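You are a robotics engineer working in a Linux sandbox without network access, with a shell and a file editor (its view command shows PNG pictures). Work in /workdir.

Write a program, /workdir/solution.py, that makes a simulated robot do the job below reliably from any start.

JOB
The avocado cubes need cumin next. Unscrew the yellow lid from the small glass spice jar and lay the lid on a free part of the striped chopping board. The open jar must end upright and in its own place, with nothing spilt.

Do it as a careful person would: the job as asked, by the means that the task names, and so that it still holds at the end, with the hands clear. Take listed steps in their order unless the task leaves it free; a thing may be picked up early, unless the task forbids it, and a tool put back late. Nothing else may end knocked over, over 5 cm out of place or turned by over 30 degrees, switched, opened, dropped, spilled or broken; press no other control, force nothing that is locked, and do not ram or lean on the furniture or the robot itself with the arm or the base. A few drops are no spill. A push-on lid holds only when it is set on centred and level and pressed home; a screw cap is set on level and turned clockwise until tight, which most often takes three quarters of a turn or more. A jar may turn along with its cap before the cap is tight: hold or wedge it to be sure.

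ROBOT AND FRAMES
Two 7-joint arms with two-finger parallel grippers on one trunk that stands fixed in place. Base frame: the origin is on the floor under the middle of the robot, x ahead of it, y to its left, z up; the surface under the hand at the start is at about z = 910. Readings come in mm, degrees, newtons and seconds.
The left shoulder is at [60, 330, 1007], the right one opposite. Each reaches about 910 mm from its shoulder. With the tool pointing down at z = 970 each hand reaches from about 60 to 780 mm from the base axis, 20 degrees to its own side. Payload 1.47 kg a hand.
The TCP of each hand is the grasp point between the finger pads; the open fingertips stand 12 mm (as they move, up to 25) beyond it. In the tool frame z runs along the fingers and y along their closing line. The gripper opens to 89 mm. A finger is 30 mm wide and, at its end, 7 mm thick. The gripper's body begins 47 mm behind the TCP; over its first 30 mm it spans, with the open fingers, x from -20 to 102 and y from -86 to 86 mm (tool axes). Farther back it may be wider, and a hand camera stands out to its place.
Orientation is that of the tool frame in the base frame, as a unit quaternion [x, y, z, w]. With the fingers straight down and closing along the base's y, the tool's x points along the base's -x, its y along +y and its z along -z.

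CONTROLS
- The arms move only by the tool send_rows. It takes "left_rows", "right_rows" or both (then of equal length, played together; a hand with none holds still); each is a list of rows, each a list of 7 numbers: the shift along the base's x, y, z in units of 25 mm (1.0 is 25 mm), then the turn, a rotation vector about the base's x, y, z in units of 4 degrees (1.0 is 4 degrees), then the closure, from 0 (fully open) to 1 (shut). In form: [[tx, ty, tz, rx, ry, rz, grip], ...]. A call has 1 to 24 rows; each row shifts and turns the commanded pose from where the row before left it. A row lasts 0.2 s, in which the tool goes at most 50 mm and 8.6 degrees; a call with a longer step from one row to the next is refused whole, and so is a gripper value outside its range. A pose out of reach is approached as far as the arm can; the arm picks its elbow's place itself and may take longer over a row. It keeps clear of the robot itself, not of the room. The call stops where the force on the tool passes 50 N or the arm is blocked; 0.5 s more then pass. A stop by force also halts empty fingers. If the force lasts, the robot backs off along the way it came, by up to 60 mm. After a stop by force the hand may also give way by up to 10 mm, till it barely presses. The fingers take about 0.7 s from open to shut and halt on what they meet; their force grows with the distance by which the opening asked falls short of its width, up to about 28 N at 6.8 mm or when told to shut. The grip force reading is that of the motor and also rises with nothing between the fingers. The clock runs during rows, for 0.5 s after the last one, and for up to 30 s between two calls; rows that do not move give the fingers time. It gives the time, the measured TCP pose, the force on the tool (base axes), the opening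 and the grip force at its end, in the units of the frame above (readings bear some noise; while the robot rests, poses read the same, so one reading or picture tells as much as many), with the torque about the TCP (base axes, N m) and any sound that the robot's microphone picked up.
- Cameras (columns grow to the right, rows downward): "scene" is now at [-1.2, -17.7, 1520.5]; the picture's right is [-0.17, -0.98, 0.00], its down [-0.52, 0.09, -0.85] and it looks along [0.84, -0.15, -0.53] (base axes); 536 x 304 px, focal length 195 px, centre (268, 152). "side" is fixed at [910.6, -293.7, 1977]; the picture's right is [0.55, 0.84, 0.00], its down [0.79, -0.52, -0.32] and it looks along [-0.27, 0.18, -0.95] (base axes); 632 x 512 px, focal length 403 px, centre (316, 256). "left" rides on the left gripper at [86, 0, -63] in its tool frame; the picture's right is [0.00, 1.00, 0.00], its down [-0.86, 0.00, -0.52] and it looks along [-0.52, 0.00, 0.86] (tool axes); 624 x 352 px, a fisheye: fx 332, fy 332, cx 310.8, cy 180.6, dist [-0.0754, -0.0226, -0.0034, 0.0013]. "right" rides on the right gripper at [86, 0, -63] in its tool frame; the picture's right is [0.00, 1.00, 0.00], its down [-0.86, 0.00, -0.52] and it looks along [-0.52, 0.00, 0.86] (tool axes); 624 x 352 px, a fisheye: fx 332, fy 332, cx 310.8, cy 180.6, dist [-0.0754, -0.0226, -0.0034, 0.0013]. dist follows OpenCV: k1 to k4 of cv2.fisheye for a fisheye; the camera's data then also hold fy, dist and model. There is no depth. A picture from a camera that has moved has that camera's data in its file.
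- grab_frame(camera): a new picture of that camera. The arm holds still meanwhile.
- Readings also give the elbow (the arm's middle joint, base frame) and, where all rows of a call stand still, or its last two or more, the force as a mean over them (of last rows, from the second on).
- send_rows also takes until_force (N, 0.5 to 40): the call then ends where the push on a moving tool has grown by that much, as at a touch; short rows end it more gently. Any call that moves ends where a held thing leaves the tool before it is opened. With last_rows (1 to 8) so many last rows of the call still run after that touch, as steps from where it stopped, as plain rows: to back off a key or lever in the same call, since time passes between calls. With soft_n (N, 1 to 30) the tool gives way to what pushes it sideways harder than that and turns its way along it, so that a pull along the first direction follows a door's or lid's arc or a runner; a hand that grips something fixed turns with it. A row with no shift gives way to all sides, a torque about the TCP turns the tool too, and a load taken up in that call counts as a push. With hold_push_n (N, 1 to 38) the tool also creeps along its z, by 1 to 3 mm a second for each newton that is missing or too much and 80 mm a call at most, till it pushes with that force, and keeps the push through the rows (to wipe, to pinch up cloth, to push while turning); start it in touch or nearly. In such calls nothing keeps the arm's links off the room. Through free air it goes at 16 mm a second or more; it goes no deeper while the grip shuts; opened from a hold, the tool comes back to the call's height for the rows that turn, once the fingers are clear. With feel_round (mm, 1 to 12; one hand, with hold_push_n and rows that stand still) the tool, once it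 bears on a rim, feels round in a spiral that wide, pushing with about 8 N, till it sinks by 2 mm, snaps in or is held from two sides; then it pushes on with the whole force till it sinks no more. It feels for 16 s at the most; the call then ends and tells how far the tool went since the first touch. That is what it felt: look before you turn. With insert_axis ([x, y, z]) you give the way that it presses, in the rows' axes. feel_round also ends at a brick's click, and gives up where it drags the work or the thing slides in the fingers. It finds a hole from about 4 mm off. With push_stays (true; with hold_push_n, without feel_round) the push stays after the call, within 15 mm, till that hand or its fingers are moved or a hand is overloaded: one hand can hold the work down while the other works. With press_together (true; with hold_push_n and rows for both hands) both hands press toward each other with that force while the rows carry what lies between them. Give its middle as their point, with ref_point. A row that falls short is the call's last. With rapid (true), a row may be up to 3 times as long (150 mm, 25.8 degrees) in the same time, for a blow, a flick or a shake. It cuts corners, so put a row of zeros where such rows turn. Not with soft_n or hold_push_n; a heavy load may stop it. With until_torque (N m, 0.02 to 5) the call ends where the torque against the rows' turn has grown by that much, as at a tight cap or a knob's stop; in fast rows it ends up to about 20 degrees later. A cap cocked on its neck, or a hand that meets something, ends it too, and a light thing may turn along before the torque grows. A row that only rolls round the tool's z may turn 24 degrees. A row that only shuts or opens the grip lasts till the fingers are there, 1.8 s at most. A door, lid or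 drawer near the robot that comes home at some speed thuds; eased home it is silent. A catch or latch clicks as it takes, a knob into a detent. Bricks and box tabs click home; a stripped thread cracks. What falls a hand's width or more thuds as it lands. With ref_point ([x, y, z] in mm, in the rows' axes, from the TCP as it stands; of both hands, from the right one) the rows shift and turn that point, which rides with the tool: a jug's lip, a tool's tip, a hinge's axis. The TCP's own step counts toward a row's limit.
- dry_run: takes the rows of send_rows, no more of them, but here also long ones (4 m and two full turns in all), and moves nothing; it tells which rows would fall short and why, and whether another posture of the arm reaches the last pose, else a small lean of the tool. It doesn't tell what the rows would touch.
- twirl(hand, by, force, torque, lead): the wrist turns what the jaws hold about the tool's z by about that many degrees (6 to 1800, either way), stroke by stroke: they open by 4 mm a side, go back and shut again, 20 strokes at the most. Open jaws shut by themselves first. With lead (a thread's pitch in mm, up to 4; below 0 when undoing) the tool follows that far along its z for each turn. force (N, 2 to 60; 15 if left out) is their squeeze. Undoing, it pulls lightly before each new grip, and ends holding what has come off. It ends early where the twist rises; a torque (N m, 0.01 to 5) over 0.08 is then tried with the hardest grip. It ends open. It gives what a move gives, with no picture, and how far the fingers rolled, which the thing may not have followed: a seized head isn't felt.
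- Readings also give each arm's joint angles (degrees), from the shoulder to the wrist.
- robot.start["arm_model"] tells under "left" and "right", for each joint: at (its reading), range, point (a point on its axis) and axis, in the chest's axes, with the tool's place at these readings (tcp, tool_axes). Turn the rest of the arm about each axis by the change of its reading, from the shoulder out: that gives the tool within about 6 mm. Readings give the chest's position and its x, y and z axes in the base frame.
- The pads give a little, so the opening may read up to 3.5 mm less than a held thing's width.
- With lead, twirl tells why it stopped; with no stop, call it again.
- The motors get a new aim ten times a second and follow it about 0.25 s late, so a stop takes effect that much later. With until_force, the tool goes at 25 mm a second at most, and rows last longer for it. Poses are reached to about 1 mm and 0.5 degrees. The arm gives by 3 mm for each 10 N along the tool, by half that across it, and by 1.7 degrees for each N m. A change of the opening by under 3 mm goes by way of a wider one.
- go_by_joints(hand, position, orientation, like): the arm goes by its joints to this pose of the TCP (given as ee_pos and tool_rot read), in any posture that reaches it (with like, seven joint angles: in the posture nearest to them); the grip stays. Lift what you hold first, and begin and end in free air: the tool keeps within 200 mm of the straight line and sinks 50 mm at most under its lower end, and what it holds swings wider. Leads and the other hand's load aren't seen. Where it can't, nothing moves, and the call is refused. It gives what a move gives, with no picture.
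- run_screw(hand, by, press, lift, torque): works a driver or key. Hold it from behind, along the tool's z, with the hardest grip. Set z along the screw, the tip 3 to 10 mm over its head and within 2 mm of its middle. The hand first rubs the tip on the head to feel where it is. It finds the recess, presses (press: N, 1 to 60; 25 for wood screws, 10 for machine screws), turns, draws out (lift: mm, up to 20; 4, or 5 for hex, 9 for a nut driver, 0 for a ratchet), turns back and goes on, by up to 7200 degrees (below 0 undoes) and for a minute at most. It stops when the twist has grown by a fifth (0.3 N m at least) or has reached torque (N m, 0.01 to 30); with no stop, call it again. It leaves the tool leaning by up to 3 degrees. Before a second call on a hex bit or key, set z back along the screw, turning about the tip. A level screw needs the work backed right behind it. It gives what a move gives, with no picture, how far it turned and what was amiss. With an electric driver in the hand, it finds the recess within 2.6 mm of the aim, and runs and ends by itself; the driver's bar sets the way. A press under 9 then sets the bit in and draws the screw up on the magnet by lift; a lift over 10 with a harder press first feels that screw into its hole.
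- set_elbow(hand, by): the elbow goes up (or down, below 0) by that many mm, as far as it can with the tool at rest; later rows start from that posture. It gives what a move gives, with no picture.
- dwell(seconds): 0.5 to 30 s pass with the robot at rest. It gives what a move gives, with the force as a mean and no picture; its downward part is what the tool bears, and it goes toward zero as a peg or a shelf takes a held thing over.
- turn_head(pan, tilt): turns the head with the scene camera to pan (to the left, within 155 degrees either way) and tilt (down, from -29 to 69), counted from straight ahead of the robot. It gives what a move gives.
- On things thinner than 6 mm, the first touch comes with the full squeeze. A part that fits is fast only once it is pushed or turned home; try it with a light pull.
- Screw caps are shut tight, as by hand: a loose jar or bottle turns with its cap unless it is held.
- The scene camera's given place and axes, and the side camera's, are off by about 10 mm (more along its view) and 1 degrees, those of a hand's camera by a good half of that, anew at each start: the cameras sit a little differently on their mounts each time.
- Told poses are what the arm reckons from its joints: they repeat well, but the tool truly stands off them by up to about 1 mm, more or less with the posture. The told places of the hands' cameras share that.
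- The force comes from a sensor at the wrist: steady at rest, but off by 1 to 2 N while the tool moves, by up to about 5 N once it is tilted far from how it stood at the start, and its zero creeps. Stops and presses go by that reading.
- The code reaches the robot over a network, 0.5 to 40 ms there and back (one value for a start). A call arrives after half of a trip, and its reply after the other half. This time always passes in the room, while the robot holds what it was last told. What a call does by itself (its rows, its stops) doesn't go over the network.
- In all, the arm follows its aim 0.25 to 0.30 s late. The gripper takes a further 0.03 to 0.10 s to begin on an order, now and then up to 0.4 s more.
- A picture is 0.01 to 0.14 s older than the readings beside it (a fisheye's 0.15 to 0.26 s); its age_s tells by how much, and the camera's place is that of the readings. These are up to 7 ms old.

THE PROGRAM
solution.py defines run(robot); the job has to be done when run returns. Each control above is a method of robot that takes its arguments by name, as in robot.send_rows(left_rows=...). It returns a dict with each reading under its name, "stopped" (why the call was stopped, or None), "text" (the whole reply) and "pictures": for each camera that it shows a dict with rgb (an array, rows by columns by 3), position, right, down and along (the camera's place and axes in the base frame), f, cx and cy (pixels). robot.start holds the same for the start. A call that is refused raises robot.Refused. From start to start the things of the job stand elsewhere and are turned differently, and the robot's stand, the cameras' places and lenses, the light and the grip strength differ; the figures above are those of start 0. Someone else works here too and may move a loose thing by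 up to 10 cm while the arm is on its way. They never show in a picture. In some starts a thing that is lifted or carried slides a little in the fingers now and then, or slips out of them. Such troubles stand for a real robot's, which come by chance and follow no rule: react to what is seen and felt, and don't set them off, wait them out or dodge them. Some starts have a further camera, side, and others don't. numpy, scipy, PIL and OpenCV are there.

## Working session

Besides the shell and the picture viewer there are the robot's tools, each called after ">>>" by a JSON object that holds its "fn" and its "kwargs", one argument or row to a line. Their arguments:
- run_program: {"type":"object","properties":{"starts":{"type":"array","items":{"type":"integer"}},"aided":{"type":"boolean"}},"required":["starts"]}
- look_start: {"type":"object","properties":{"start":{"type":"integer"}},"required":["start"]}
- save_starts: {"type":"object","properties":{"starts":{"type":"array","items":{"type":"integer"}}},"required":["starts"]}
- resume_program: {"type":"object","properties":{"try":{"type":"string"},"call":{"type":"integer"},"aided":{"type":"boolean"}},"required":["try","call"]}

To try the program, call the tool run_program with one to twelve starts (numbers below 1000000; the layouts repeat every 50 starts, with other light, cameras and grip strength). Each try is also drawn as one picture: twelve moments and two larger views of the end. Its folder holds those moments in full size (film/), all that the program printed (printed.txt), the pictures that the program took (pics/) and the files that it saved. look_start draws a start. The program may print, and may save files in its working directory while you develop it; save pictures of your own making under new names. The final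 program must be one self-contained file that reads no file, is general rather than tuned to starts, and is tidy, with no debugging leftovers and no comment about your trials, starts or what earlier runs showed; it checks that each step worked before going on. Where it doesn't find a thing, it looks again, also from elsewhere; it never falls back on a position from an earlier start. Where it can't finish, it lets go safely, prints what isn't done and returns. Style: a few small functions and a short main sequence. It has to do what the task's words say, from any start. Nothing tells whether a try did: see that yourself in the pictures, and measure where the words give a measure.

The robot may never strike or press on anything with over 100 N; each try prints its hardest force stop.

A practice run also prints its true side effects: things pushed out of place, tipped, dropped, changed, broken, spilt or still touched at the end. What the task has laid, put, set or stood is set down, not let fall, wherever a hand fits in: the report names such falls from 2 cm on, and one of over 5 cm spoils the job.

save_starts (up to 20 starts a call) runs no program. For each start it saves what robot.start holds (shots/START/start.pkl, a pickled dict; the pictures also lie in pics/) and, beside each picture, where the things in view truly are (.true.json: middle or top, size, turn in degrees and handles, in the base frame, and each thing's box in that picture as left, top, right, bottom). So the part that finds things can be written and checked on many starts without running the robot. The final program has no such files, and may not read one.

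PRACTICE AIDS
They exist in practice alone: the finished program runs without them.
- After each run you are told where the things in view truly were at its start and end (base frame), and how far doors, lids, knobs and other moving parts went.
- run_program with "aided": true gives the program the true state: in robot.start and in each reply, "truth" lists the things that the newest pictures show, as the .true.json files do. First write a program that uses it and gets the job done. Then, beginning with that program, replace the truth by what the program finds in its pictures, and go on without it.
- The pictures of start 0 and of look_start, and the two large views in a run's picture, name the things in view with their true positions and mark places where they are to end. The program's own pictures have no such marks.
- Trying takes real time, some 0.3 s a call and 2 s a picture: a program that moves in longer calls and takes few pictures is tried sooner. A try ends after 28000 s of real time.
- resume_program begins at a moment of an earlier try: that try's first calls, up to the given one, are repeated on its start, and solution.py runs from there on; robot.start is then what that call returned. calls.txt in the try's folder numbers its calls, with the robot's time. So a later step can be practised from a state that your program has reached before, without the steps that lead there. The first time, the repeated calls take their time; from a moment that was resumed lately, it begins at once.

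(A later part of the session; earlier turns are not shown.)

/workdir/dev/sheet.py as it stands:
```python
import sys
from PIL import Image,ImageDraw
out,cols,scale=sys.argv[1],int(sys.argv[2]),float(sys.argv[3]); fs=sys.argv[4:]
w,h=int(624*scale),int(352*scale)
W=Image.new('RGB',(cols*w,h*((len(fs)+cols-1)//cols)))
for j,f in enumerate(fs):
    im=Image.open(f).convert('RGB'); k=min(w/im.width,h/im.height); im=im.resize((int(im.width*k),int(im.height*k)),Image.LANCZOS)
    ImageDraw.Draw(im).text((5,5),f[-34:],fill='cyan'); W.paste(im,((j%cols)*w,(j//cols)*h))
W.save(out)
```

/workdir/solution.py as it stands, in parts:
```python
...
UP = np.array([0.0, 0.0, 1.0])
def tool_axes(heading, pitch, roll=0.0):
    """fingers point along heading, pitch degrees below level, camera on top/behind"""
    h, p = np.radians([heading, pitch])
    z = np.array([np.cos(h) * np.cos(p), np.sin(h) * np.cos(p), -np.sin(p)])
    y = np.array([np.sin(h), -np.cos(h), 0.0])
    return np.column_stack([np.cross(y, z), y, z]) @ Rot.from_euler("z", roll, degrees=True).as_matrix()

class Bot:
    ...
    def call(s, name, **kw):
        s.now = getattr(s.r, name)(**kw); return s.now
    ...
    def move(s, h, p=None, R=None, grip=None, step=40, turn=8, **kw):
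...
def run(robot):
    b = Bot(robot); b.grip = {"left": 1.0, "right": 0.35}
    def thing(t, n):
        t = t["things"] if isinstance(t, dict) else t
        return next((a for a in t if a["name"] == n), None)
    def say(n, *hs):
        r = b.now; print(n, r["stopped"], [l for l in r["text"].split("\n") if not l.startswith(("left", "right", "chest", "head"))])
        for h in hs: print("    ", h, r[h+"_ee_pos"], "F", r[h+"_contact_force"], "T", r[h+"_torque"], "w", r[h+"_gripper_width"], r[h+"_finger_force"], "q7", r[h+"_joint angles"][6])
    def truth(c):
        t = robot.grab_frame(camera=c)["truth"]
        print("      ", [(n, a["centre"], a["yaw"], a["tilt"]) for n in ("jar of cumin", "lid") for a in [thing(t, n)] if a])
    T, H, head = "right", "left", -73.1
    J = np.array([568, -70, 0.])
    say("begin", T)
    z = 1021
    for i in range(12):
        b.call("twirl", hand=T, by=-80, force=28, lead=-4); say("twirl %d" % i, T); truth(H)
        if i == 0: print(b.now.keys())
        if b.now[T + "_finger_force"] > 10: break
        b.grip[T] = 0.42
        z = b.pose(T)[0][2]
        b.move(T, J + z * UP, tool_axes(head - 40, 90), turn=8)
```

>>> {"fn": "resume_program", "kwargs": {
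  "try": "runs/004_start5",
  "call": 18,
  "aided": true
}}

```text
start 5: the program ran to its end; ended at 150 s after 36 calls; force stops 0; side effects: cumin is still touched; picture: runs/005_start5/film.png
truly, at the start (base frame, mm): jar of cumin middle [569.0, -69.0, 960.0], turned 119.0 degrees; chopping board top [847.0, -285.0, 935.0], turned -90.0 degrees; lid middle [569.0, -69.0, 1004.0], turned 119.0 degrees; third worktop cupboard drawer middle [435.0, 60.0, 761.0], slid to 0.0 (shut 0.0, open 340.0); black phone middle [628.0, -304.0, 914.0], turned -85.0 degrees
truly, at the end (base frame, mm): jar of cumin middle [568.0, -70.0, 960.0], turned 120.0 degrees; chopping board top [847.0, -285.0, 935.0], turned -90.0 degrees; lid middle [568.0, -70.0, 1007.0], turned 6.0 degrees; scored avocado cube middle [744.0, -86.0, 951.0], turned 103.0 degrees; scored avocado cube middle [742.0, -109.0, 953.0], turned 103.0 degrees; scored avocado cube middle [755.0, -60.0, 950.0], turned 103.0 degrees; scored avocado cube middle [747.0, -130.0, 956.0], turned 103.0 degrees; scored avocado cube middle [765.0, -106.0, 950.0], turned 103.0 degrees; big avocado half middle [764.0, -103.0, 955.0], turned 103.0 degrees; scored avocado cube middle [775.0, -80.0, 950.0], turned 103.0 degrees; scored avocado cube middle [770.0, -128.0, 952.0], turned 103.0 degrees; scored avocado cube middle [761.0, -148.0, 960.0], turned 103.0 degrees; scored avocado cube middle [788.0, -103.0, 953.0], turned 103.0 degrees; scored avocado cube middle [789.0, -144.0, 960.0], turned 103.0 degrees; scored avocado cube middle [793.0, -124.0, 955.0], turned 103.0 degrees; dab of avocado pulp middle [772.0, 74.0, 938.0], turned -90.0 degrees
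truly, parts that move: third worktop cupboard drawer slides from 0 (shut) to 340 (open) mm: 0 at the start, 0 to 0 on the way, 0 at the end; fourth worktop cupboard drawer slides from 0 (shut) to 340 (open) mm: 0 at the start, 0 to 0 on the way, 0 at the end
0.0, 0.1] T [0.01, -0.01, -0.01] w 58.0 0.0 q7 59.8
       [('jar of cumin', [568.0, -70.0, 960.0], 119.0, 0), ('lid', [568.0, -70.0, 1007.0], 0.0, 0)]
twirl 3 None ['t: 67.0', 'fingers rolled: -80.0', 'strokes: 2']
     right [568.9, -69.3, 1024.4] F [0.0, -0.1, 0.0] T [0.01, -0.01, 0.0] w 58.0 0.1 q7 59.8
       [('jar of cumin', [568.0, -70.0, 960.0], 119.0, 0), ('lid', [568.0, -70.0, 1007.0], 80.0, 0)]
twirl 4 None ['t: 77.3', 'fingers rolled: -80.0', 'strokes: 2']
     right [567.8, -70.4, 1025.8] F [0.0, 0.0, -0.1] T [0.0, 0.0, -0.01] w 58.0 0.1 q7 60.0
       [('jar of cumin', [569.0, -70.0, 960.0], 120.0, 0), ('lid', [568.0, -70.0, 1008.0], 164.0, 0)]
twirl 5 None ['t: 87.6', 'fingers rolled: -80.0', 'strokes: 2']
     right [568.8, -70.2, 1026.3] F [0.0, 0.0, -0.1] T [0.0, -0.01, -0.01] w 58.0 0.1 q7 60.3
       [('jar of cumin', [569.0, -70.0, 960.0], 120.0, 0), ('lid', [568.0, -70.0, 1008.0], -114.0, 0)]
twirl 6 None ['t: 97.5', 'fingers rolled: -80.0', 'strokes: 2']
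     right [568.5, -70.0, 1027.2] F [0.2, 0.1, -0.1] T [-0.02, 0.02, -0.02] w 57.6 0.1 q7 60.3
       [('jar of cumin', [569.0, -70.0, 960.0], 120.0, 0), ('lid', [568.0, -70.0, 1007.0], -35.0, 0)]
twirl 7 None ['t: 107.5', 'fingers rolled: -80.0', 'strokes: 2']
     right [568.2, -69.7, 1028.3] F [0.0, -0.1, -0.2] T [0.02, -0.01, -0.01] w 57.6 0.1 q7 60.3
       [('jar of cumin', [569.0, -70.0, 960.0], 120.0, 0), ('lid', [568.0, -70.0, 1007.0], 46.0, 0)]
twirl 8 None ['t: 117.6', 'fingers rolled: -80.0', 'strokes: 2']
     right [568.0, -69.3, 1029.8] F [0.1, -0.1, -0.2] T [0.01, 0.01, -0.01] w 58.0 0.1 q7 60.3
       [('jar of cumin', [568.0, -70.0, 960.0], 120.0, 0), ('lid', [568.0, -70.0, 1007.0], 125.0, 0)]
twirl 9 None ['t: 127.5', 'fingers rolled: -80.0', 'strokes: 2']
     right [567.9, -70.4, 1030.6] F [-0.1, -0.2, -0.2] T [0.03, -0.02, -0.01] w 58.0 0.2 q7 60.8
       [('jar of cumin', [568.0, -70.0, 960.0], 120.0, 0), ('lid', [568.0, -70.0, 1007.0], -155.0, 0)]
twirl 10 None ['t: 137.5', 'fingers rolled: -80.0', 'strokes: 2']
     right [568.7, -69.8, 1031.6] F [-0.1, -0.1, -0.2] T [0.0, -0.02, 0.0] w 58.0 0.0 q7 60.6
       [('jar of cumin', [568.0, -70.0, 960.0], 120.0, 0), ('lid', [568.0, -70.0, 1007.0], -75.0, 0)]
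twirl 11 None ['t: 147.6', 'fingers rolled: -80.0', 'strokes: 2']
     right [568.1, -69.6, 1032.2] F [0.0, -0.1, 0.0] T [0.02, 0.0, -0.02] w 58.0 0.1 q7 60.8
       [('jar of cumin', [569.0, -70.0, 960.0], 120.0, 0), ('lid', [568.0, -70.0, 1008.0], 6.0, 0)]
```

```bash
cd /workdir; head -12 runs/005_start5/printed.txt | cut -c1-250; python3 - <<'EOF'
s=open('solution.py').read()
s=s[:s.index("    for i in range(12):")]+'''    for i in range(10):
        b.move(T, grip=1.0)
        z += 0.8
        b.move(T, J + z * UP, tool_axes(head + 40, 90), turn=8); say("turned %d" % i, T, H); truth(H)
        b.move(T, J + (z + 12) * UP, tool_axes(head + 40, 90), step=2, until_force=5); say("pull", T, H); truth(H)
        if not b.now["stopped"]: break
        b.move(T, J + z * UP, tool_axes(head + 40, 90)); say("back", T, H)
        b.move(T, grip=0.42)
        b.move(T, J + z * UP, tool_axes(head - 40, 90), turn=8)
    b.move(T, J + (z + 40) * UP, step=5, until_force=5); say("lift", T, H); truth(H); truth(T)
'''
open('solution.py','w').write(s)
EOF
```

```text
begin None ['taken']
     right [568.6, -69.3, 1021.2] F [-0.1, -0.2, -0.1] T [0.03, -0.02, -0.01] w 58.0 0.2 q7 135.6
twirl 0 None ['t: 37.2', 'fingers rolled: -80.0', 'strokes: 3']
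     right [567.8, -69.0, 1022.1] F [0.0, -0.1, 0.1] T [0.01, 0.0, -0.01] w 57.6 0.0 q7 60.0
       [('jar of cumin', [568.0, -69.0, 960.0], 119.0, 0), ('lid', [568.0, -69.0, 1005.0], -160.0, 0)]
dict_keys(['stopped', 'text', 't', 'left_ee_pos', 'left_tool_rot', 'left_contact_force', 'left_mean force', 'left_torque', 'left_gripper_width', 'left_finger_force', 'left_joint angles', 'left_elbow', 'right_ee_pos', 'right_tool_rot', 'right_contact_
twirl 1 None ['t: 46.9', 'fingers rolled: -80.0', 'strokes: 2']
     right [568.3, -69.7, 1023.0] F [0.0, 0.1, -0.1] T [-0.01, 0.0, -0.01] w 58.0 0.1 q7 59.6
       [('jar of cumin', [568.0, -70.0, 960.0], 119.0, 0), ('lid', [568.0, -70.0, 1006.0], -80.0, 0)]
twirl 2 None ['t: 56.9', 'fingers rolled: -80.0', 'strokes: 2']
     right [568.4, -69.7, 1024.1] F [-0.1, 0.0, 0.1] T [0.01, -0.01, -0.01] w 58.0 0.0 q7 59.8
       [('jar of cumin', [568.0, -70.0, 960.0], 119.0, 0), ('lid', [568.0, -70.0, 1007.0], 0.0, 0)]
```

>>> {"fn": "resume_program", "kwargs": {
  "try": "runs/004_start5",
  "call": 18,
  "aided": true
}}

```text
start 5: the program ran to its end; ended at 28 s after 8 calls; force stops 0; side effects: cumin is still touched; cumin/cap is still touched; picture: runs/006_start5/film.png
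truly, at the start (base frame, mm): jar of cumin middle [569.0, -69.0, 960.0], turned 119.0 degrees; chopping board top [847.0, -285.0, 935.0], turned -90.0 degrees; lid middle [569.0, -69.0, 1004.0], turned 119.0 degrees; third worktop cupboard drawer middle [435.0, 60.0, 761.0], slid to 0.0 (shut 0.0, open 340.0); black phone middle [628.0, -304.0, 914.0], turned -85.0 degrees
truly, at the end (base frame, mm): jar of cumin middle [569.0, -70.0, 963.0], turned 119.0 degrees; chopping board top [847.0, -285.0, 935.0], turned -90.0 degrees; lid middle [568.0, -70.0, 1008.0], turned -161.0 degrees; scored avocado cube middle [744.0, -86.0, 951.0], turned 103.0 degrees; scored avocado cube middle [742.0, -109.0, 953.0], turned 103.0 degrees; scored avocado cube middle [755.0, -60.0, 950.0], turned 103.0 degrees; scored avocado cube middle [747.0, -130.0, 956.0], turned 103.0 degrees; scored avocado cube middle [765.0, -106.0, 950.0], turned 103.0 degrees; big avocado half middle [764.0, -103.0, 955.0], turned 103.0 degrees; scored avocado cube middle [775.0, -80.0, 950.0], turned 103.0 degrees; scored avocado cube middle [770.0, -128.0, 952.0], turned 103.0 degrees; scored avocado cube middle [761.0, -148.0, 960.0], turned 103.0 degrees; scored avocado cube middle [788.0, -103.0, 953.0], turned 103.0 degrees; scored avocado cube middle [789.0, -144.0, 960.0], turned 103.0 degrees; scored avocado cube middle [793.0, -124.0, 955.0], turned 103.0 degrees; dab of avocado pulp middle [772.0, 74.0, 938.0], turned -90.0 degrees
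truly, parts that move: third worktop cupboard drawer slides from 0 (shut) to 340 (open) mm: 0 at the start, 0 to 0 on the way, 0 at the end
begin None ['taken']
     right [568.6, -69.3, 1021.2] F [-0.1, -0.2, -0.1] T [0.03, -0.02, -0.01] w 58.0 0.2 q7 135.6
turned 0 None ['t: 25.4']
     right [568.1, -69.9, 1022.1] F [-1.6, 1.2, 0.6] T [-0.01, 0.33, -0.04] w 38.7 28.2 q7 57.6
     left [565.8, -59.9, 952.7] F [1.4, -1.2, 0.6] T [0.13, -0.1, -0.02] w 41.6 28.0 q7 -137.1
       [('jar of cumin', [569.0, -70.0, 960.0], 119.0, 0), ('lid', [568.0, -70.0, 1005.0], -160.0, 0)]
pull None ['t: 27.2']
     right [568.6, -70.1, 1031.6] F [0.6, 0.6, -2.1] T [-0.01, -0.04, 0.0] w 38.7 27.5 q7 58.1
     left [565.4, -59.6, 953.7] F [-0.5, -0.5, 2.7] T [0.02, -0.03, -0.04] w 41.6 27.9 q7 -136.9
       [('jar of cumin', [568.0, -70.0, 961.0], 119.0, 0), ('lid', [568.0, -70.0, 1007.0], -161.0, 0)]
lift stopped in row 2 (right hand): the force on the tool changed by as much as was asked; the commanded pose now lies on the row's line, as far along as the tool got ['t: 28.2', "stopped in row 2 (right hand): the force on the tool changed by as much as was asked; the commanded pose now lies on the row's line, as far along as the tool got"]
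     right [568.9, -70.1, 1033.1] F [-0.3, 0.3, -2.4] T [-0.05, 0.0, -0.01] w 38.7 28.3 q7 58.1
     left [565.7, -59.7, 955.4] F [0.1, 0.0, 1.1] T [0.09, 0.02, 0.02] w 41.6 27.7 q7 -136.8
       [('jar of cumin', [569.0, -70.0, 963.0], 119.0, 0), ('lid', [568.0, -70.0, 1008.0], -161.0, 0)]
       [('jar of cumin', [569.0, -70.0, 963.0], 119.0, 0), ('lid', [568.0, -70.0, 1008.0], -161.0, 0)]
```

```bash
cd /workdir; cat runs/006_start5/printed.txt | cut -c1-200 | head -70
```

```text
begin None ['taken']
     right [568.6, -69.3, 1021.2] F [-0.1, -0.2, -0.1] T [0.03, -0.02, -0.01] w 58.0 0.2 q7 135.6
turned 0 None ['t: 25.4']
     right [568.1, -69.9, 1022.1] F [-1.6, 1.2, 0.6] T [-0.01, 0.33, -0.04] w 38.7 28.2 q7 57.6
     left [565.8, -59.9, 952.7] F [1.4, -1.2, 0.6] T [0.13, -0.1, -0.02] w 41.6 28.0 q7 -137.1
       [('jar of cumin', [569.0, -70.0, 960.0], 119.0, 0), ('lid', [568.0, -70.0, 1005.0], -160.0, 0)]
pull None ['t: 27.2']
     right [568.6, -70.1, 1031.6] F [0.6, 0.6, -2.1] T [-0.01, -0.04, 0.0] w 38.7 27.5 q7 58.1
     left [565.4, -59.6, 953.7] F [-0.5, -0.5, 2.7] T [0.02, -0.03, -0.04] w 41.6 27.9 q7 -136.9
       [('jar of cumin', [568.0, -70.0, 961.0], 119.0, 0), ('lid', [568.0, -70.0, 1007.0], -161.0, 0)]
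lift stopped in row 2 (right hand): the force on the tool changed by as much as was asked; the commanded pose now lies on the row's line, as far along as the tool got ['t: 28.2', "stopped in row 2 (ri
     right [568.9, -70.1, 1033.1] F [-0.3, 0.3, -2.4] T [-0.05, 0.0, -0.01] w 38.7 28.3 q7 58.1
     left [565.7, -59.7, 955.4] F [0.1, 0.0, 1.1] T [0.09, 0.02, 0.02] w 41.6 27.7 q7 -136.8
       [('jar of cumin', [569.0, -70.0, 963.0], 119.0, 0), ('lid', [568.0, -70.0, 1008.0], -161.0, 0)]
       [('jar of cumin', [569.0, -70.0, 963.0], 119.0, 0), ('lid', [568.0, -70.0, 1008.0], -161.0, 0)]
```

```bash
cd /workdir; python3 dev/sheet.py v/a.png 2 1 $(ls runs/006_start5/pics/*.png | tail -n 4); python3 - <<'EOF'
s=open('solution.py').read()
s=s[:s.index("    for i in range(10):")]+'''    b.move(T, grip=1.0); say("grip", T, H)
    for i in range(8):
        b.call("send_rows", right_rows=[[0, 0, 1/25, 0, 0, 0, 1]]); say("up %d" % i, T, H); truth(H)
    b.call("dwell", seconds=2); say("dwell", T, H); truth(H)
    for i in range(4):
        b.call("send_rows", right_rows=[[0, 0, -2/25, 0, 0, 0, 1]]); say("down %d" % i, T, H); truth(H)
'''
open('solution.py','w').write(s)
EOF
```

```text
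(no output)
```

View /workdir/v/a.png

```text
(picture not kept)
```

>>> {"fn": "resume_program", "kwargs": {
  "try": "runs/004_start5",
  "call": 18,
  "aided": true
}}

```text
start 5: the program ran to its end; ended at 35 s after 27 calls; force stops 0; side effects: cumin is still touched; cumin/cap is still touched; picture: runs/007_start5/film.png
truly, at the start (base frame, mm): jar of cumin middle [569.0, -69.0, 960.0], turned 119.0 degrees; chopping board top [847.0, -285.0, 935.0], turned -90.0 degrees; lid middle [569.0, -69.0, 1004.0], turned 119.0 degrees; third worktop cupboard drawer middle [435.0, 60.0, 761.0], slid to 0.0 (shut 0.0, open 340.0); black phone middle [628.0, -304.0, 914.0], turned -85.0 degrees
truly, at the end (base frame, mm): jar of cumin middle [569.0, -70.0, 960.0], turned 119.0 degrees; chopping board top [847.0, -285.0, 935.0], turned -90.0 degrees; lid middle [569.0, -70.0, 1005.0], turned 119.0 degrees; scored avocado cube middle [744.0, -86.0, 951.0], turned 103.0 degrees; scored avocado cube middle [742.0, -109.0, 953.0], turned 103.0 degrees; scored avocado cube middle [755.0, -60.0, 950.0], turned 103.0 degrees; scored avocado cube middle [747.0, -130.0, 956.0], turned 103.0 degrees; scored avocado cube middle [765.0, -106.0, 950.0], turned 103.0 degrees; big avocado half middle [764.0, -103.0, 955.0], turned 103.0 degrees; scored avocado cube middle [775.0, -80.0, 950.0], turned 103.0 degrees; scored avocado cube middle [770.0, -128.0, 952.0], turned 103.0 degrees; scored avocado cube middle [761.0, -148.0, 960.0], turned 103.0 degrees; scored avocado cube middle [788.0, -103.0, 953.0], turned 103.0 degrees; scored avocado cube middle [789.0, -144.0, 960.0], turned 103.0 degrees; scored avocado cube middle [793.0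, -124.0, 955.0], turned 103.0 degrees; dab of avocado pulp middle [772.0, 74.0, 938.0], turned -90.0 degrees
truly, parts that move: third worktop cupboard drawer slides from 0 (shut) to 340 (open) mm: 0 at the start, 0 to 0 on the way, 0 at the end
.6, -69.5, 1025.0] F [0.1, -0.4, -7.3] T [-0.11, -0.1, -0.04] w 38.7 27.1 q7 135.7
     left [566.0, -60.0, 956.0] F [0.0, 0.7, 5.7] T [-0.02, 0.07, -0.03] w 41.6 28.1 q7 -136.6
       [('jar of cumin', [569.0, -70.0, 964.0], 119.0, 0), ('lid', [569.0, -70.0, 1008.0], 119.0, 0)]
up 6 None ['t: 28.3']
     right [568.6, -69.6, 1025.5] F [-0.3, -0.3, -7.8] T [-0.15, -0.18, -0.04] w 38.7 27.5 q7 135.7
     left [566.0, -59.9, 956.7] F [0.1, 0.3, 6.5] T [0.1, 0.17, 0.05] w 41.6 28.1 q7 -136.6
       [('jar of cumin', [569.0, -70.0, 964.0], 119.0, 0), ('lid', [569.0, -70.0, 1009.0], 119.0, 0)]
up 7 None ['t: 29.1']
     right [569.0, -69.1, 1026.3] F [-0.2, -1.2, -9.3] T [-0.05, -0.07, 0.01] w 38.7 27.2 q7 135.8
     left [566.4, -59.4, 957.5] F [0.6, 0.9, 8.2] T [0.03, 0.08, -0.08] w 41.6 27.8 q7 -136.6
       [('jar of cumin', [569.0, -70.0, 965.0], 119.0, 0), ('lid', [569.0, -70.0, 1010.0], 119.0, 0)]
dwell None ['t: 31.6']
     right [568.9, -69.0, 1026.5] F [0.2, -1.2, -9.2] T [-0.13, -0.05, 0.02] w 38.7 28.0 q7 135.8
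     left [566.4, -59.3, 957.7] F [0.2, 0.8, 8.4] T [0.1, 0.13, -0.02] w 41.6 27.5 q7 -136.6
       [('jar of cumin', [569.0, -70.0, 965.0], 119.0, 0), ('lid', [569.0, -70.0, 1010.0], 119.0, 0)]
down 0 None ['t: 32.4']
     right [569.1, -68.8, 1025.1] F [-0.6, -0.9, -7.5] T [-0.03, -0.05, 0.01] w 38.7 28.2 q7 135.7
     left [566.5, -59.4, 956.2] F [0.6, 0.6, 5.9] T [-0.03, 0.03, -0.02] w 41.6 27.3 q7 -136.6
       [('jar of cumin', [569.0, -70.0, 964.0], 119.0, 0), ('lid', [569.0, -70.0, 1008.0], 119.0, 0)]
down 1 None ['t: 33.1']
     right [568.9, -68.9, 1023.6] F [-0.9, -1.0, -5.1] T [0.01, 0.0, 0.01] w 38.7 28.2 q7 135.6
     left [566.1, -59.2, 954.8] F [1.1, 0.7, 3.9] T [-0.02, 0.05, -0.02] w 41.6 28.2 q7 -136.7
       [('jar of cumin', [569.0, -70.0, 962.0], 119.0, 0), ('lid', [569.0, -70.0, 1007.0], 119.0, 0)]
down 2 None ['t: 33.9']
     right [568.6, -68.8, 1021.7] F [-1.2, -0.5, -4.2] T [0.0, 0.01, 0.01] w 38.7 27.7 q7 135.6
     left [566.0, -58.9, 953.2] F [1.4, 0.1, 3.0] T [0.04, 0.07, -0.03] w 41.6 27.8 q7 -136.7
       [('jar of cumin', [569.0, -70.0, 961.0], 119.0, 0), ('lid', [569.0, -70.0, 1005.0], 119.0, 0)]
down 3 None ['t: 34.7']
     right [568.6, -69.1, 1021.4] F [-1.4, -0.4, -1.6] T [-0.01, 0.01, 0.02] w 38.7 27.9 q7 135.6
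     left [565.8, -59.1, 952.5] F [1.5, 0.5, 1.9] T [0.01, 0.02, -0.01] w 41.6 27.6 q7 -136.8
       [('jar of cumin', [569.0, -70.0, 960.0], 119.0, 0), ('lid', [569.0, -70.0, 1005.0], 119.0, 0)]
```

```bash
cd /workdir; cat runs/007_start5/printed.txt | cut -c1-200 | head -26
```

```text
begin None ['taken']
     right [568.6, -69.3, 1021.2] F [-0.1, -0.2, -0.1] T [0.03, -0.02, -0.01] w 58.0 0.2 q7 135.6
grip None ['t: 22.6']
     right [567.9, -69.0, 1021.2] F [-0.5, 0.2, 0.1] T [-0.01, -0.01, 0.01] w 38.7 27.6 q7 135.6
     left [565.2, -59.0, 952.5] F [0.9, 0.1, 0.6] T [0.09, 0.04, -0.01] w 41.6 28.3 q7 -136.9
up 0 None ['t: 23.5']
     right [567.8, -69.1, 1021.2] F [-0.5, -0.3, -1.5] T [0.02, -0.03, 0.0] w 38.7 27.1 q7 135.6
     left [565.1, -59.2, 952.5] F [0.7, 0.2, 0.5] T [0.03, 0.05, -0.04] w 41.6 28.5 q7 -136.8
       [('jar of cumin', [568.0, -70.0, 960.0], 119.0, 0), ('lid', [568.0, -70.0, 1005.0], 119.0, 0)]
up 1 None ['t: 24.3']
     right [568.4, -68.8, 1022.0] F [-1.4, 0.1, -2.7] T [0.0, -0.01, 0.0] w 38.7 28.0 q7 135.6
     left [565.7, -58.8, 952.9] F [1.4, 0.1, 1.7] T [0.02, 0.08, -0.01] w 41.6 28.0 q7 -136.7
       [('jar of cumin', [569.0, -69.0, 961.0], 119.0, 0), ('lid', [569.0, -69.0, 1005.0], 119.0, 0)]
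up 2 None ['t: 25.1']
     right [568.3, -69.2, 1022.4] F [-1.0, -0.3, -3.8] T [0.0, -0.04, 0.0] w 38.7 27.3 q7 135.6
     left [565.7, -59.2, 953.3] F [1.1, 0.0, 3.0] T [0.02, 0.07, -0.04] w 41.6 28.2 q7 -136.7
       [('jar of cumin', [569.0, -70.0, 961.0], 119.0, 0), ('lid', [569.0, -70.0, 1006.0], 119.0, 0)]
up 3 None ['t: 25.9']
     right [568.7, -69.5, 1023.5] F [-0.5, -0.4, -5.8] T [-0.03, -0.06, 0.0] w 38.7 27.9 q7 135.6
     left [565.8, -59.7, 954.6] F [0.7, 0.3, 4.3] T [-0.01, 0.05, -0.04] w 41.6 28.0 q7 -136.7
       [('jar of cumin', [569.0, -70.0, 962.0], 119.0, 0), ('lid', [569.0, -70.0, 1007.0], 119.0, 0)]
up 4 None ['t: 26.7']
     right [568.4, -69.4, 1024.2] F [-0.7, -0.4, -6.9] T [-0.08, -0.19, -0.02] w 38.7 27.9 q7 135.7
     left [565.8, -59.6, 955.2] F [0.3, 0.0, 5.3] T [0.04, 0.12, 0.02] w 41.6 27.3 q7 -136.7
       [('jar of cumin', [569.0, -70.0, 963.0], 119.0, 0), ('lid', [569.0, -70.0, 1007.0], 119.0, 0)]
up 5 None ['t: 27.5']
```

```bash
cd /workdir; python3 - <<'EOF'
s=open('solution.py').read()
s=s[:s.index('    b.move(T, grip=1.0); say("grip"')]+'''    b.call("send_rows", left_rows=[[0, 0, -3/25, 0, 0, 0, 1]]); say("press", H)
    for i in range(10):
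        b.move(T, grip=1.0)
        z += 0.8
        b.move(T, J + z * UP, tool_axes(head + 40, 90), turn=8); say("turned %d" % i, T)
        b.call("send_rows", right_rows=[[0, 0, 1/25, 0, 0, 0, 1]] * 3 + [[0, 0, 0, 0, 0, 0, 1]] * 2); say("pull", T, H); truth(H)
        if b.now[T + "_contact_force"][2] > -1.5: break
        b.call("send_rows", right_rows=[[0, 0, -3/25, 0, 0, 0, 1]])
        b.move(T, grip=0.42)
        b.move(T, J + z * UP, tool_axes(head - 40, 90), turn=8)
    b.move(T, J + (z + 12) * UP, step=2, until_force=5); say("lift", T); truth(H)
    b.move(T, J + (z + 40) * UP, step=5, until_force=5); say("lift", T); truth(H); truth(T)
    b.move(T, [600, -200, 1040], tool_axes(0, 90), step=25); say("carry", T); truth(T)
    b.move(H, grip=0.0); d = tool_axes(head, 0)[:, 2]
    b.move(H, J - 90 * d + 975 * UP, step=15); truth(H)
    b.move(T, [738, -380, 1010], tool_axes(0, 84), step=25); say("carry", T); truth(T)
    b.move(T, [738, -380, 945], step=4, until_force=4); say("down", T); truth(T)
    b.move(T, grip=0.35); truth(T)
    b.move(T, [720, -380, 1060], step=15); say("up", T); truth(T)
'''
open('solution.py','w').write(s)
EOF
```

```text
(no output)
```

>>> {"fn": "resume_program", "kwargs": {
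  "try": "runs/004_start5",
  "call": 18,
  "aided": true
}}

```text
start 5: the program ran to its end; ended at 78 s after 44 calls; force stops 0; side effects: none; picture: runs/008_start5/film.png
truly, at the start (base frame, mm): jar of cumin middle [569.0, -69.0, 960.0], turned 119.0 degrees; chopping board top [847.0, -285.0, 935.0], turned -90.0 degrees; lid middle [569.0, -69.0, 1004.0], turned 119.0 degrees; third worktop cupboard drawer middle [435.0, 60.0, 761.0], slid to 0.0 (shut 0.0, open 340.0); black phone middle [628.0, -304.0, 914.0], turned -85.0 degrees
truly, at the end (base frame, mm): jar of cumin middle [569.0, -70.0, 960.0], turned 120.0 degrees; chopping board top [847.0, -285.0, 935.0], turned -90.0 degrees; lid middle [739.0, -381.0, 944.0], turned 113.0 degrees; scored avocado cube middle [781.0, -362.0, 952.0], turned -177.0 degrees; scored avocado cube middle [780.0, -341.0, 948.0], turned -177.0 degrees; scored avocado cube middle [803.0, -363.0, 952.0], turned -177.0 degrees; small avocado half middle [800.0, -350.0, 950.0], turned -177.0 degrees; scored avocado cube middle [802.0, -340.0, 947.0], turned -177.0 degrees; scored avocado cube middle [822.0, -359.0, 953.0], turned -177.0 degrees; scored avocado cube middle [822.0, -339.0, 950.0], turned -177.0 degrees; scored avocado cube middle [824.0, -416.0, 949.0], turned 53.0 degrees; scored avocado cube middle [837.0, -396.0, 951.0], turned 53.0 degrees; scored avocado cube middle [852.0, -376.0, 954.0], turned 53.0 degrees; scored avocado cube middle [840.0, -428.0, 947.0], turned 53.0 degrees; small avocado half middle [847.0, -403.0, 951.0], turned 53.0 degrees; scored avocado cube middle [854.0, -408.0, 949.0], turned 53.0 degrees
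truly, parts that move: third worktop cupboard drawer slides from 0 (shut) to 340 (open) mm: 0 at the start, 0 to 0 on the way, 0 at the end
27.2 q7 -137.5
       [('jar of cumin', [568.0, -71.0, 960.0], 119.0, 0), ('lid', [568.0, -71.0, 1008.0], 0.0, 0)]
turned 3 None ['t: 58.2']
     right [568.5, -70.1, 1024.8] F [0.1, 0.0, -0.1] T [0.01, 0.01, -0.01] w 39.3 27.6 q7 58.0
pull None ['t: 59.8']
     right [568.2, -70.2, 1028.0] F [0.0, -0.2, -0.2] T [0.03, -0.01, -0.02] w 39.3 28.2 q7 58.1
     left [565.9, -59.9, 952.4] F [0.1, -0.4, 3.8] T [-0.01, 0.05, -0.03] w 41.6 27.8 q7 -137.1
       [('jar of cumin', [569.0, -70.0, 960.0], 120.0, 0), ('lid', [569.0, -71.0, 1012.0], 80.0, 0)]
lift None ['t: 61.3']
     right [568.4, -70.4, 1035.5] F [0.0, 0.1, -0.1] T [-0.01, -0.01, 0.0] w 39.3 28.2 q7 58.1
       [('jar of cumin', [569.0, -70.0, 960.0], 120.0, 0), ('lid', [569.0, -71.0, 1019.0], 80.0, 0)]
lift None ['t: 63.1']
     right [567.9, -69.6, 1064.0] F [0.4, 0.0, -0.4] T [0.01, 0.05, -0.01] w 39.3 27.6 q7 58.3
       [('jar of cumin', [569.0, -70.0, 960.0], 120.0, 0), ('lid', [568.0, -70.0, 1048.0], 80.0, 0)]
       [('jar of cumin', [569.0, -70.0, 960.0], 120.0, 0), ('lid', [568.0, -70.0, 1048.0], 80.0, 0)]
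carry None ['t: 64.9']
     right [600.5, -199.9, 1041.0] F [0.0, 0.3, -0.1] T [-0.04, -0.01, -0.01] w 39.3 27.9 q7 11.7
       [('jar of cumin', [569.0, -70.0, 960.0], 120.0, 0), ('lid', [601.0, -200.0, 1025.0], 113.0, 1)]
       [('jar of cumin', [569.0, -70.0, 960.0], 120.0, 0), ('lid', [601.0, -200.0, 1025.0], 113.0, 1)]
carry None ['t: 71.0']
     right [738.5, -379.9, 1009.0] F [-0.2, -0.7, 0.1] T [0.1, -0.03, -0.02] w 39.3 28.2 q7 -8.0
       [('jar of cumin', [569.0, -70.0, 960.0], 120.0, 0), ('lid', [740.0, -381.0, 993.0], 113.0, 6)]
down stopped in row 15 (right hand): the force on the tool changed by as much as was asked; the commanded pose now lies on the row's line, as far along as the tool got ['t: 74.6', "stopped in row 15 (right hand): the force on the tool changed by as much as was asked; the commanded pose now lies on the row's line, as far along as the tool got"]
     right [738.2, -379.7, 961.8] F [0.0, 0.1, 0.4] T [-0.04, 0.02, -0.01] w 39.3 28.2 q7 -8.4
       [('jar of cumin', [569.0, -70.0, 960.0], 120.0, 0), ('lid', [740.0, -381.0, 946.0], 113.0, 6)]
       [('jar of cumin', [569.0, -70.0, 960.0], 120.0, 0), ('lid', [739.0, -381.0, 944.0], 113.0, 0)]
up None ['t: 77.5']
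     right [720.2, -379.1, 1059.6] F [0.1, 0.2, 0.1] T [-0.01, 0.02, -0.01] w 58.0 0.0 q7 -7.6
       [('jar of cumin', [569.0, -70.0, 960.0], 120.0, 0), ('lid', [739.0, -381.0, 944.0], 113.0, 0)]
```

```bash
cd /workdir; cat runs/008_start5/printed.txt | cut -c1-150 | head -36; python3 dev/sheet.py v/a.png 3 1 $(ls runs/008_start5/pics/*.png | tail -n 9)
```

```text
begin None ['taken']
     right [568.6, -69.3, 1021.2] F [-0.1, -0.2, -0.1] T [0.03, -0.02, -0.01] w 58.0 0.2 q7 135.6
press None ['t: 21.9']
     left [565.1, -59.1, 952.5] F [-1.3, 1.3, 5.0] T [0.13, 0.11, -0.03] w 41.6 28.3 q7 -137.0
turned 0 None ['t: 26.4']
     right [568.0, -69.6, 1022.0] F [-0.8, 2.4, 2.3] T [0.16, 0.26, -0.03] w 38.7 27.3 q7 57.9
pull None ['t: 27.9']
     right [568.3, -70.1, 1022.1] F [-1.0, 1.0, -4.4] T [0.1, 0.12, 0.02] w 38.7 27.2 q7 58.1
     left [566.1, -60.1, 952.5] F [0.7, -1.0, 4.1] T [0.06, -0.03, -0.05] w 41.6 27.6 q7 -137.4
       [('jar of cumin', [569.0, -71.0, 960.0], 119.0, 0), ('lid', [569.0, -71.0, 1005.0], -161.0, 0)]
turned 1 None ['t: 38.2']
     right [567.5, -69.6, 1022.4] F [0.2, 1.0, 0.3] T [-0.05, -0.02, -0.01] w 38.7 27.4 q7 58.5
pull None ['t: 39.7']
     right [567.5, -69.6, 1022.8] F [0.3, 0.3, -6.5] T [-0.02, -0.01, 0.0] w 38.7 28.0 q7 58.7
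     left [566.0, -60.1, 953.0] F [-0.3, -0.4, 5.2] T [0.07, 0.0, -0.01] w 41.6 28.2 q7 -137.1
       [('jar of cumin', [569.0, -71.0, 961.0], 119.0, 0), ('lid', [569.0, -71.0, 1007.0], -80.0, 0)]
turned 2 None ['t: 48.4']
     right [567.9, -70.0, 1023.3] F [1.9, 0.1, 0.3] T [-0.05, 0.04, -0.02] w 38.7 28.2 q7 57.8
pull None ['t: 49.9']
     right [567.5, -70.3, 1023.6] F [1.7, 0.1, -6.5] T [-0.05, -0.03, -0.01] w 38.7 27.8 q7 57.9
     left [565.1, -60.6, 952.7] F [-1.5, 0.0, 5.1] T [0.04, -0.13, -0.05] w 41.6 27.2 q7 -137.5
       [('jar of cumin', [568.0, -71.0, 960.0], 119.0, 0), ('lid', [568.0, -71.0, 1008.0], 0.0, 0)]
turned 3 None ['t: 58.2']
     right [568.5, -70.1, 1024.8] F [0.1, 0.0, -0.1] T [0.01, 0.01, -0.01] w 39.3 27.6 q7 58.0
pull None ['t: 59.8']
     right [568.2, -70.2, 1028.0] F [0.0, -0.2, -0.2] T [0.03, -0.01, -0.02] w 39.3 28.2 q7 58.1
     left [565.9, -59.9, 952.4] F [0.1, -0.4, 3.8] T [-0.01, 0.05, -0.03] w 41.6 27.8 q7 -137.1
       [('jar of cumin', [569.0, -70.0, 960.0], 120.0, 0), ('lid', [569.0, -71.0, 1012.0], 80.0, 0)]
lift None ['t: 61.3']
     right [568.4, -70.4, 1035.5] F [0.0, 0.1, -0.1] T [-0.01, -0.01, 0.0] w 39.3 28.2 q7 58.1
       [('jar of cumin', [569.0, -70.0, 960.0], 120.0, 0), ('lid', [569.0, -71.0, 1019.0], 80.0, 0)]
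lift None ['t: 63.1']
     right [567.9, -69.6, 1064.0] F [0.4, 0.0, -0.4] T [0.01, 0.05, -0.01] w 39.3 27.6 q7 58.3
       [('jar of cumin', [569.0, -70.0, 960.0], 120.0, 0), ('lid', [568.0, -70.0, 1048.0], 80.0, 0)]
       [('jar of cumin', [569.0, -70.0, 960.0], 120.0, 0), ('lid', [568.0, -70.0, 1048.0], 80.0, 0)]
carry None ['t: 64.9']
```

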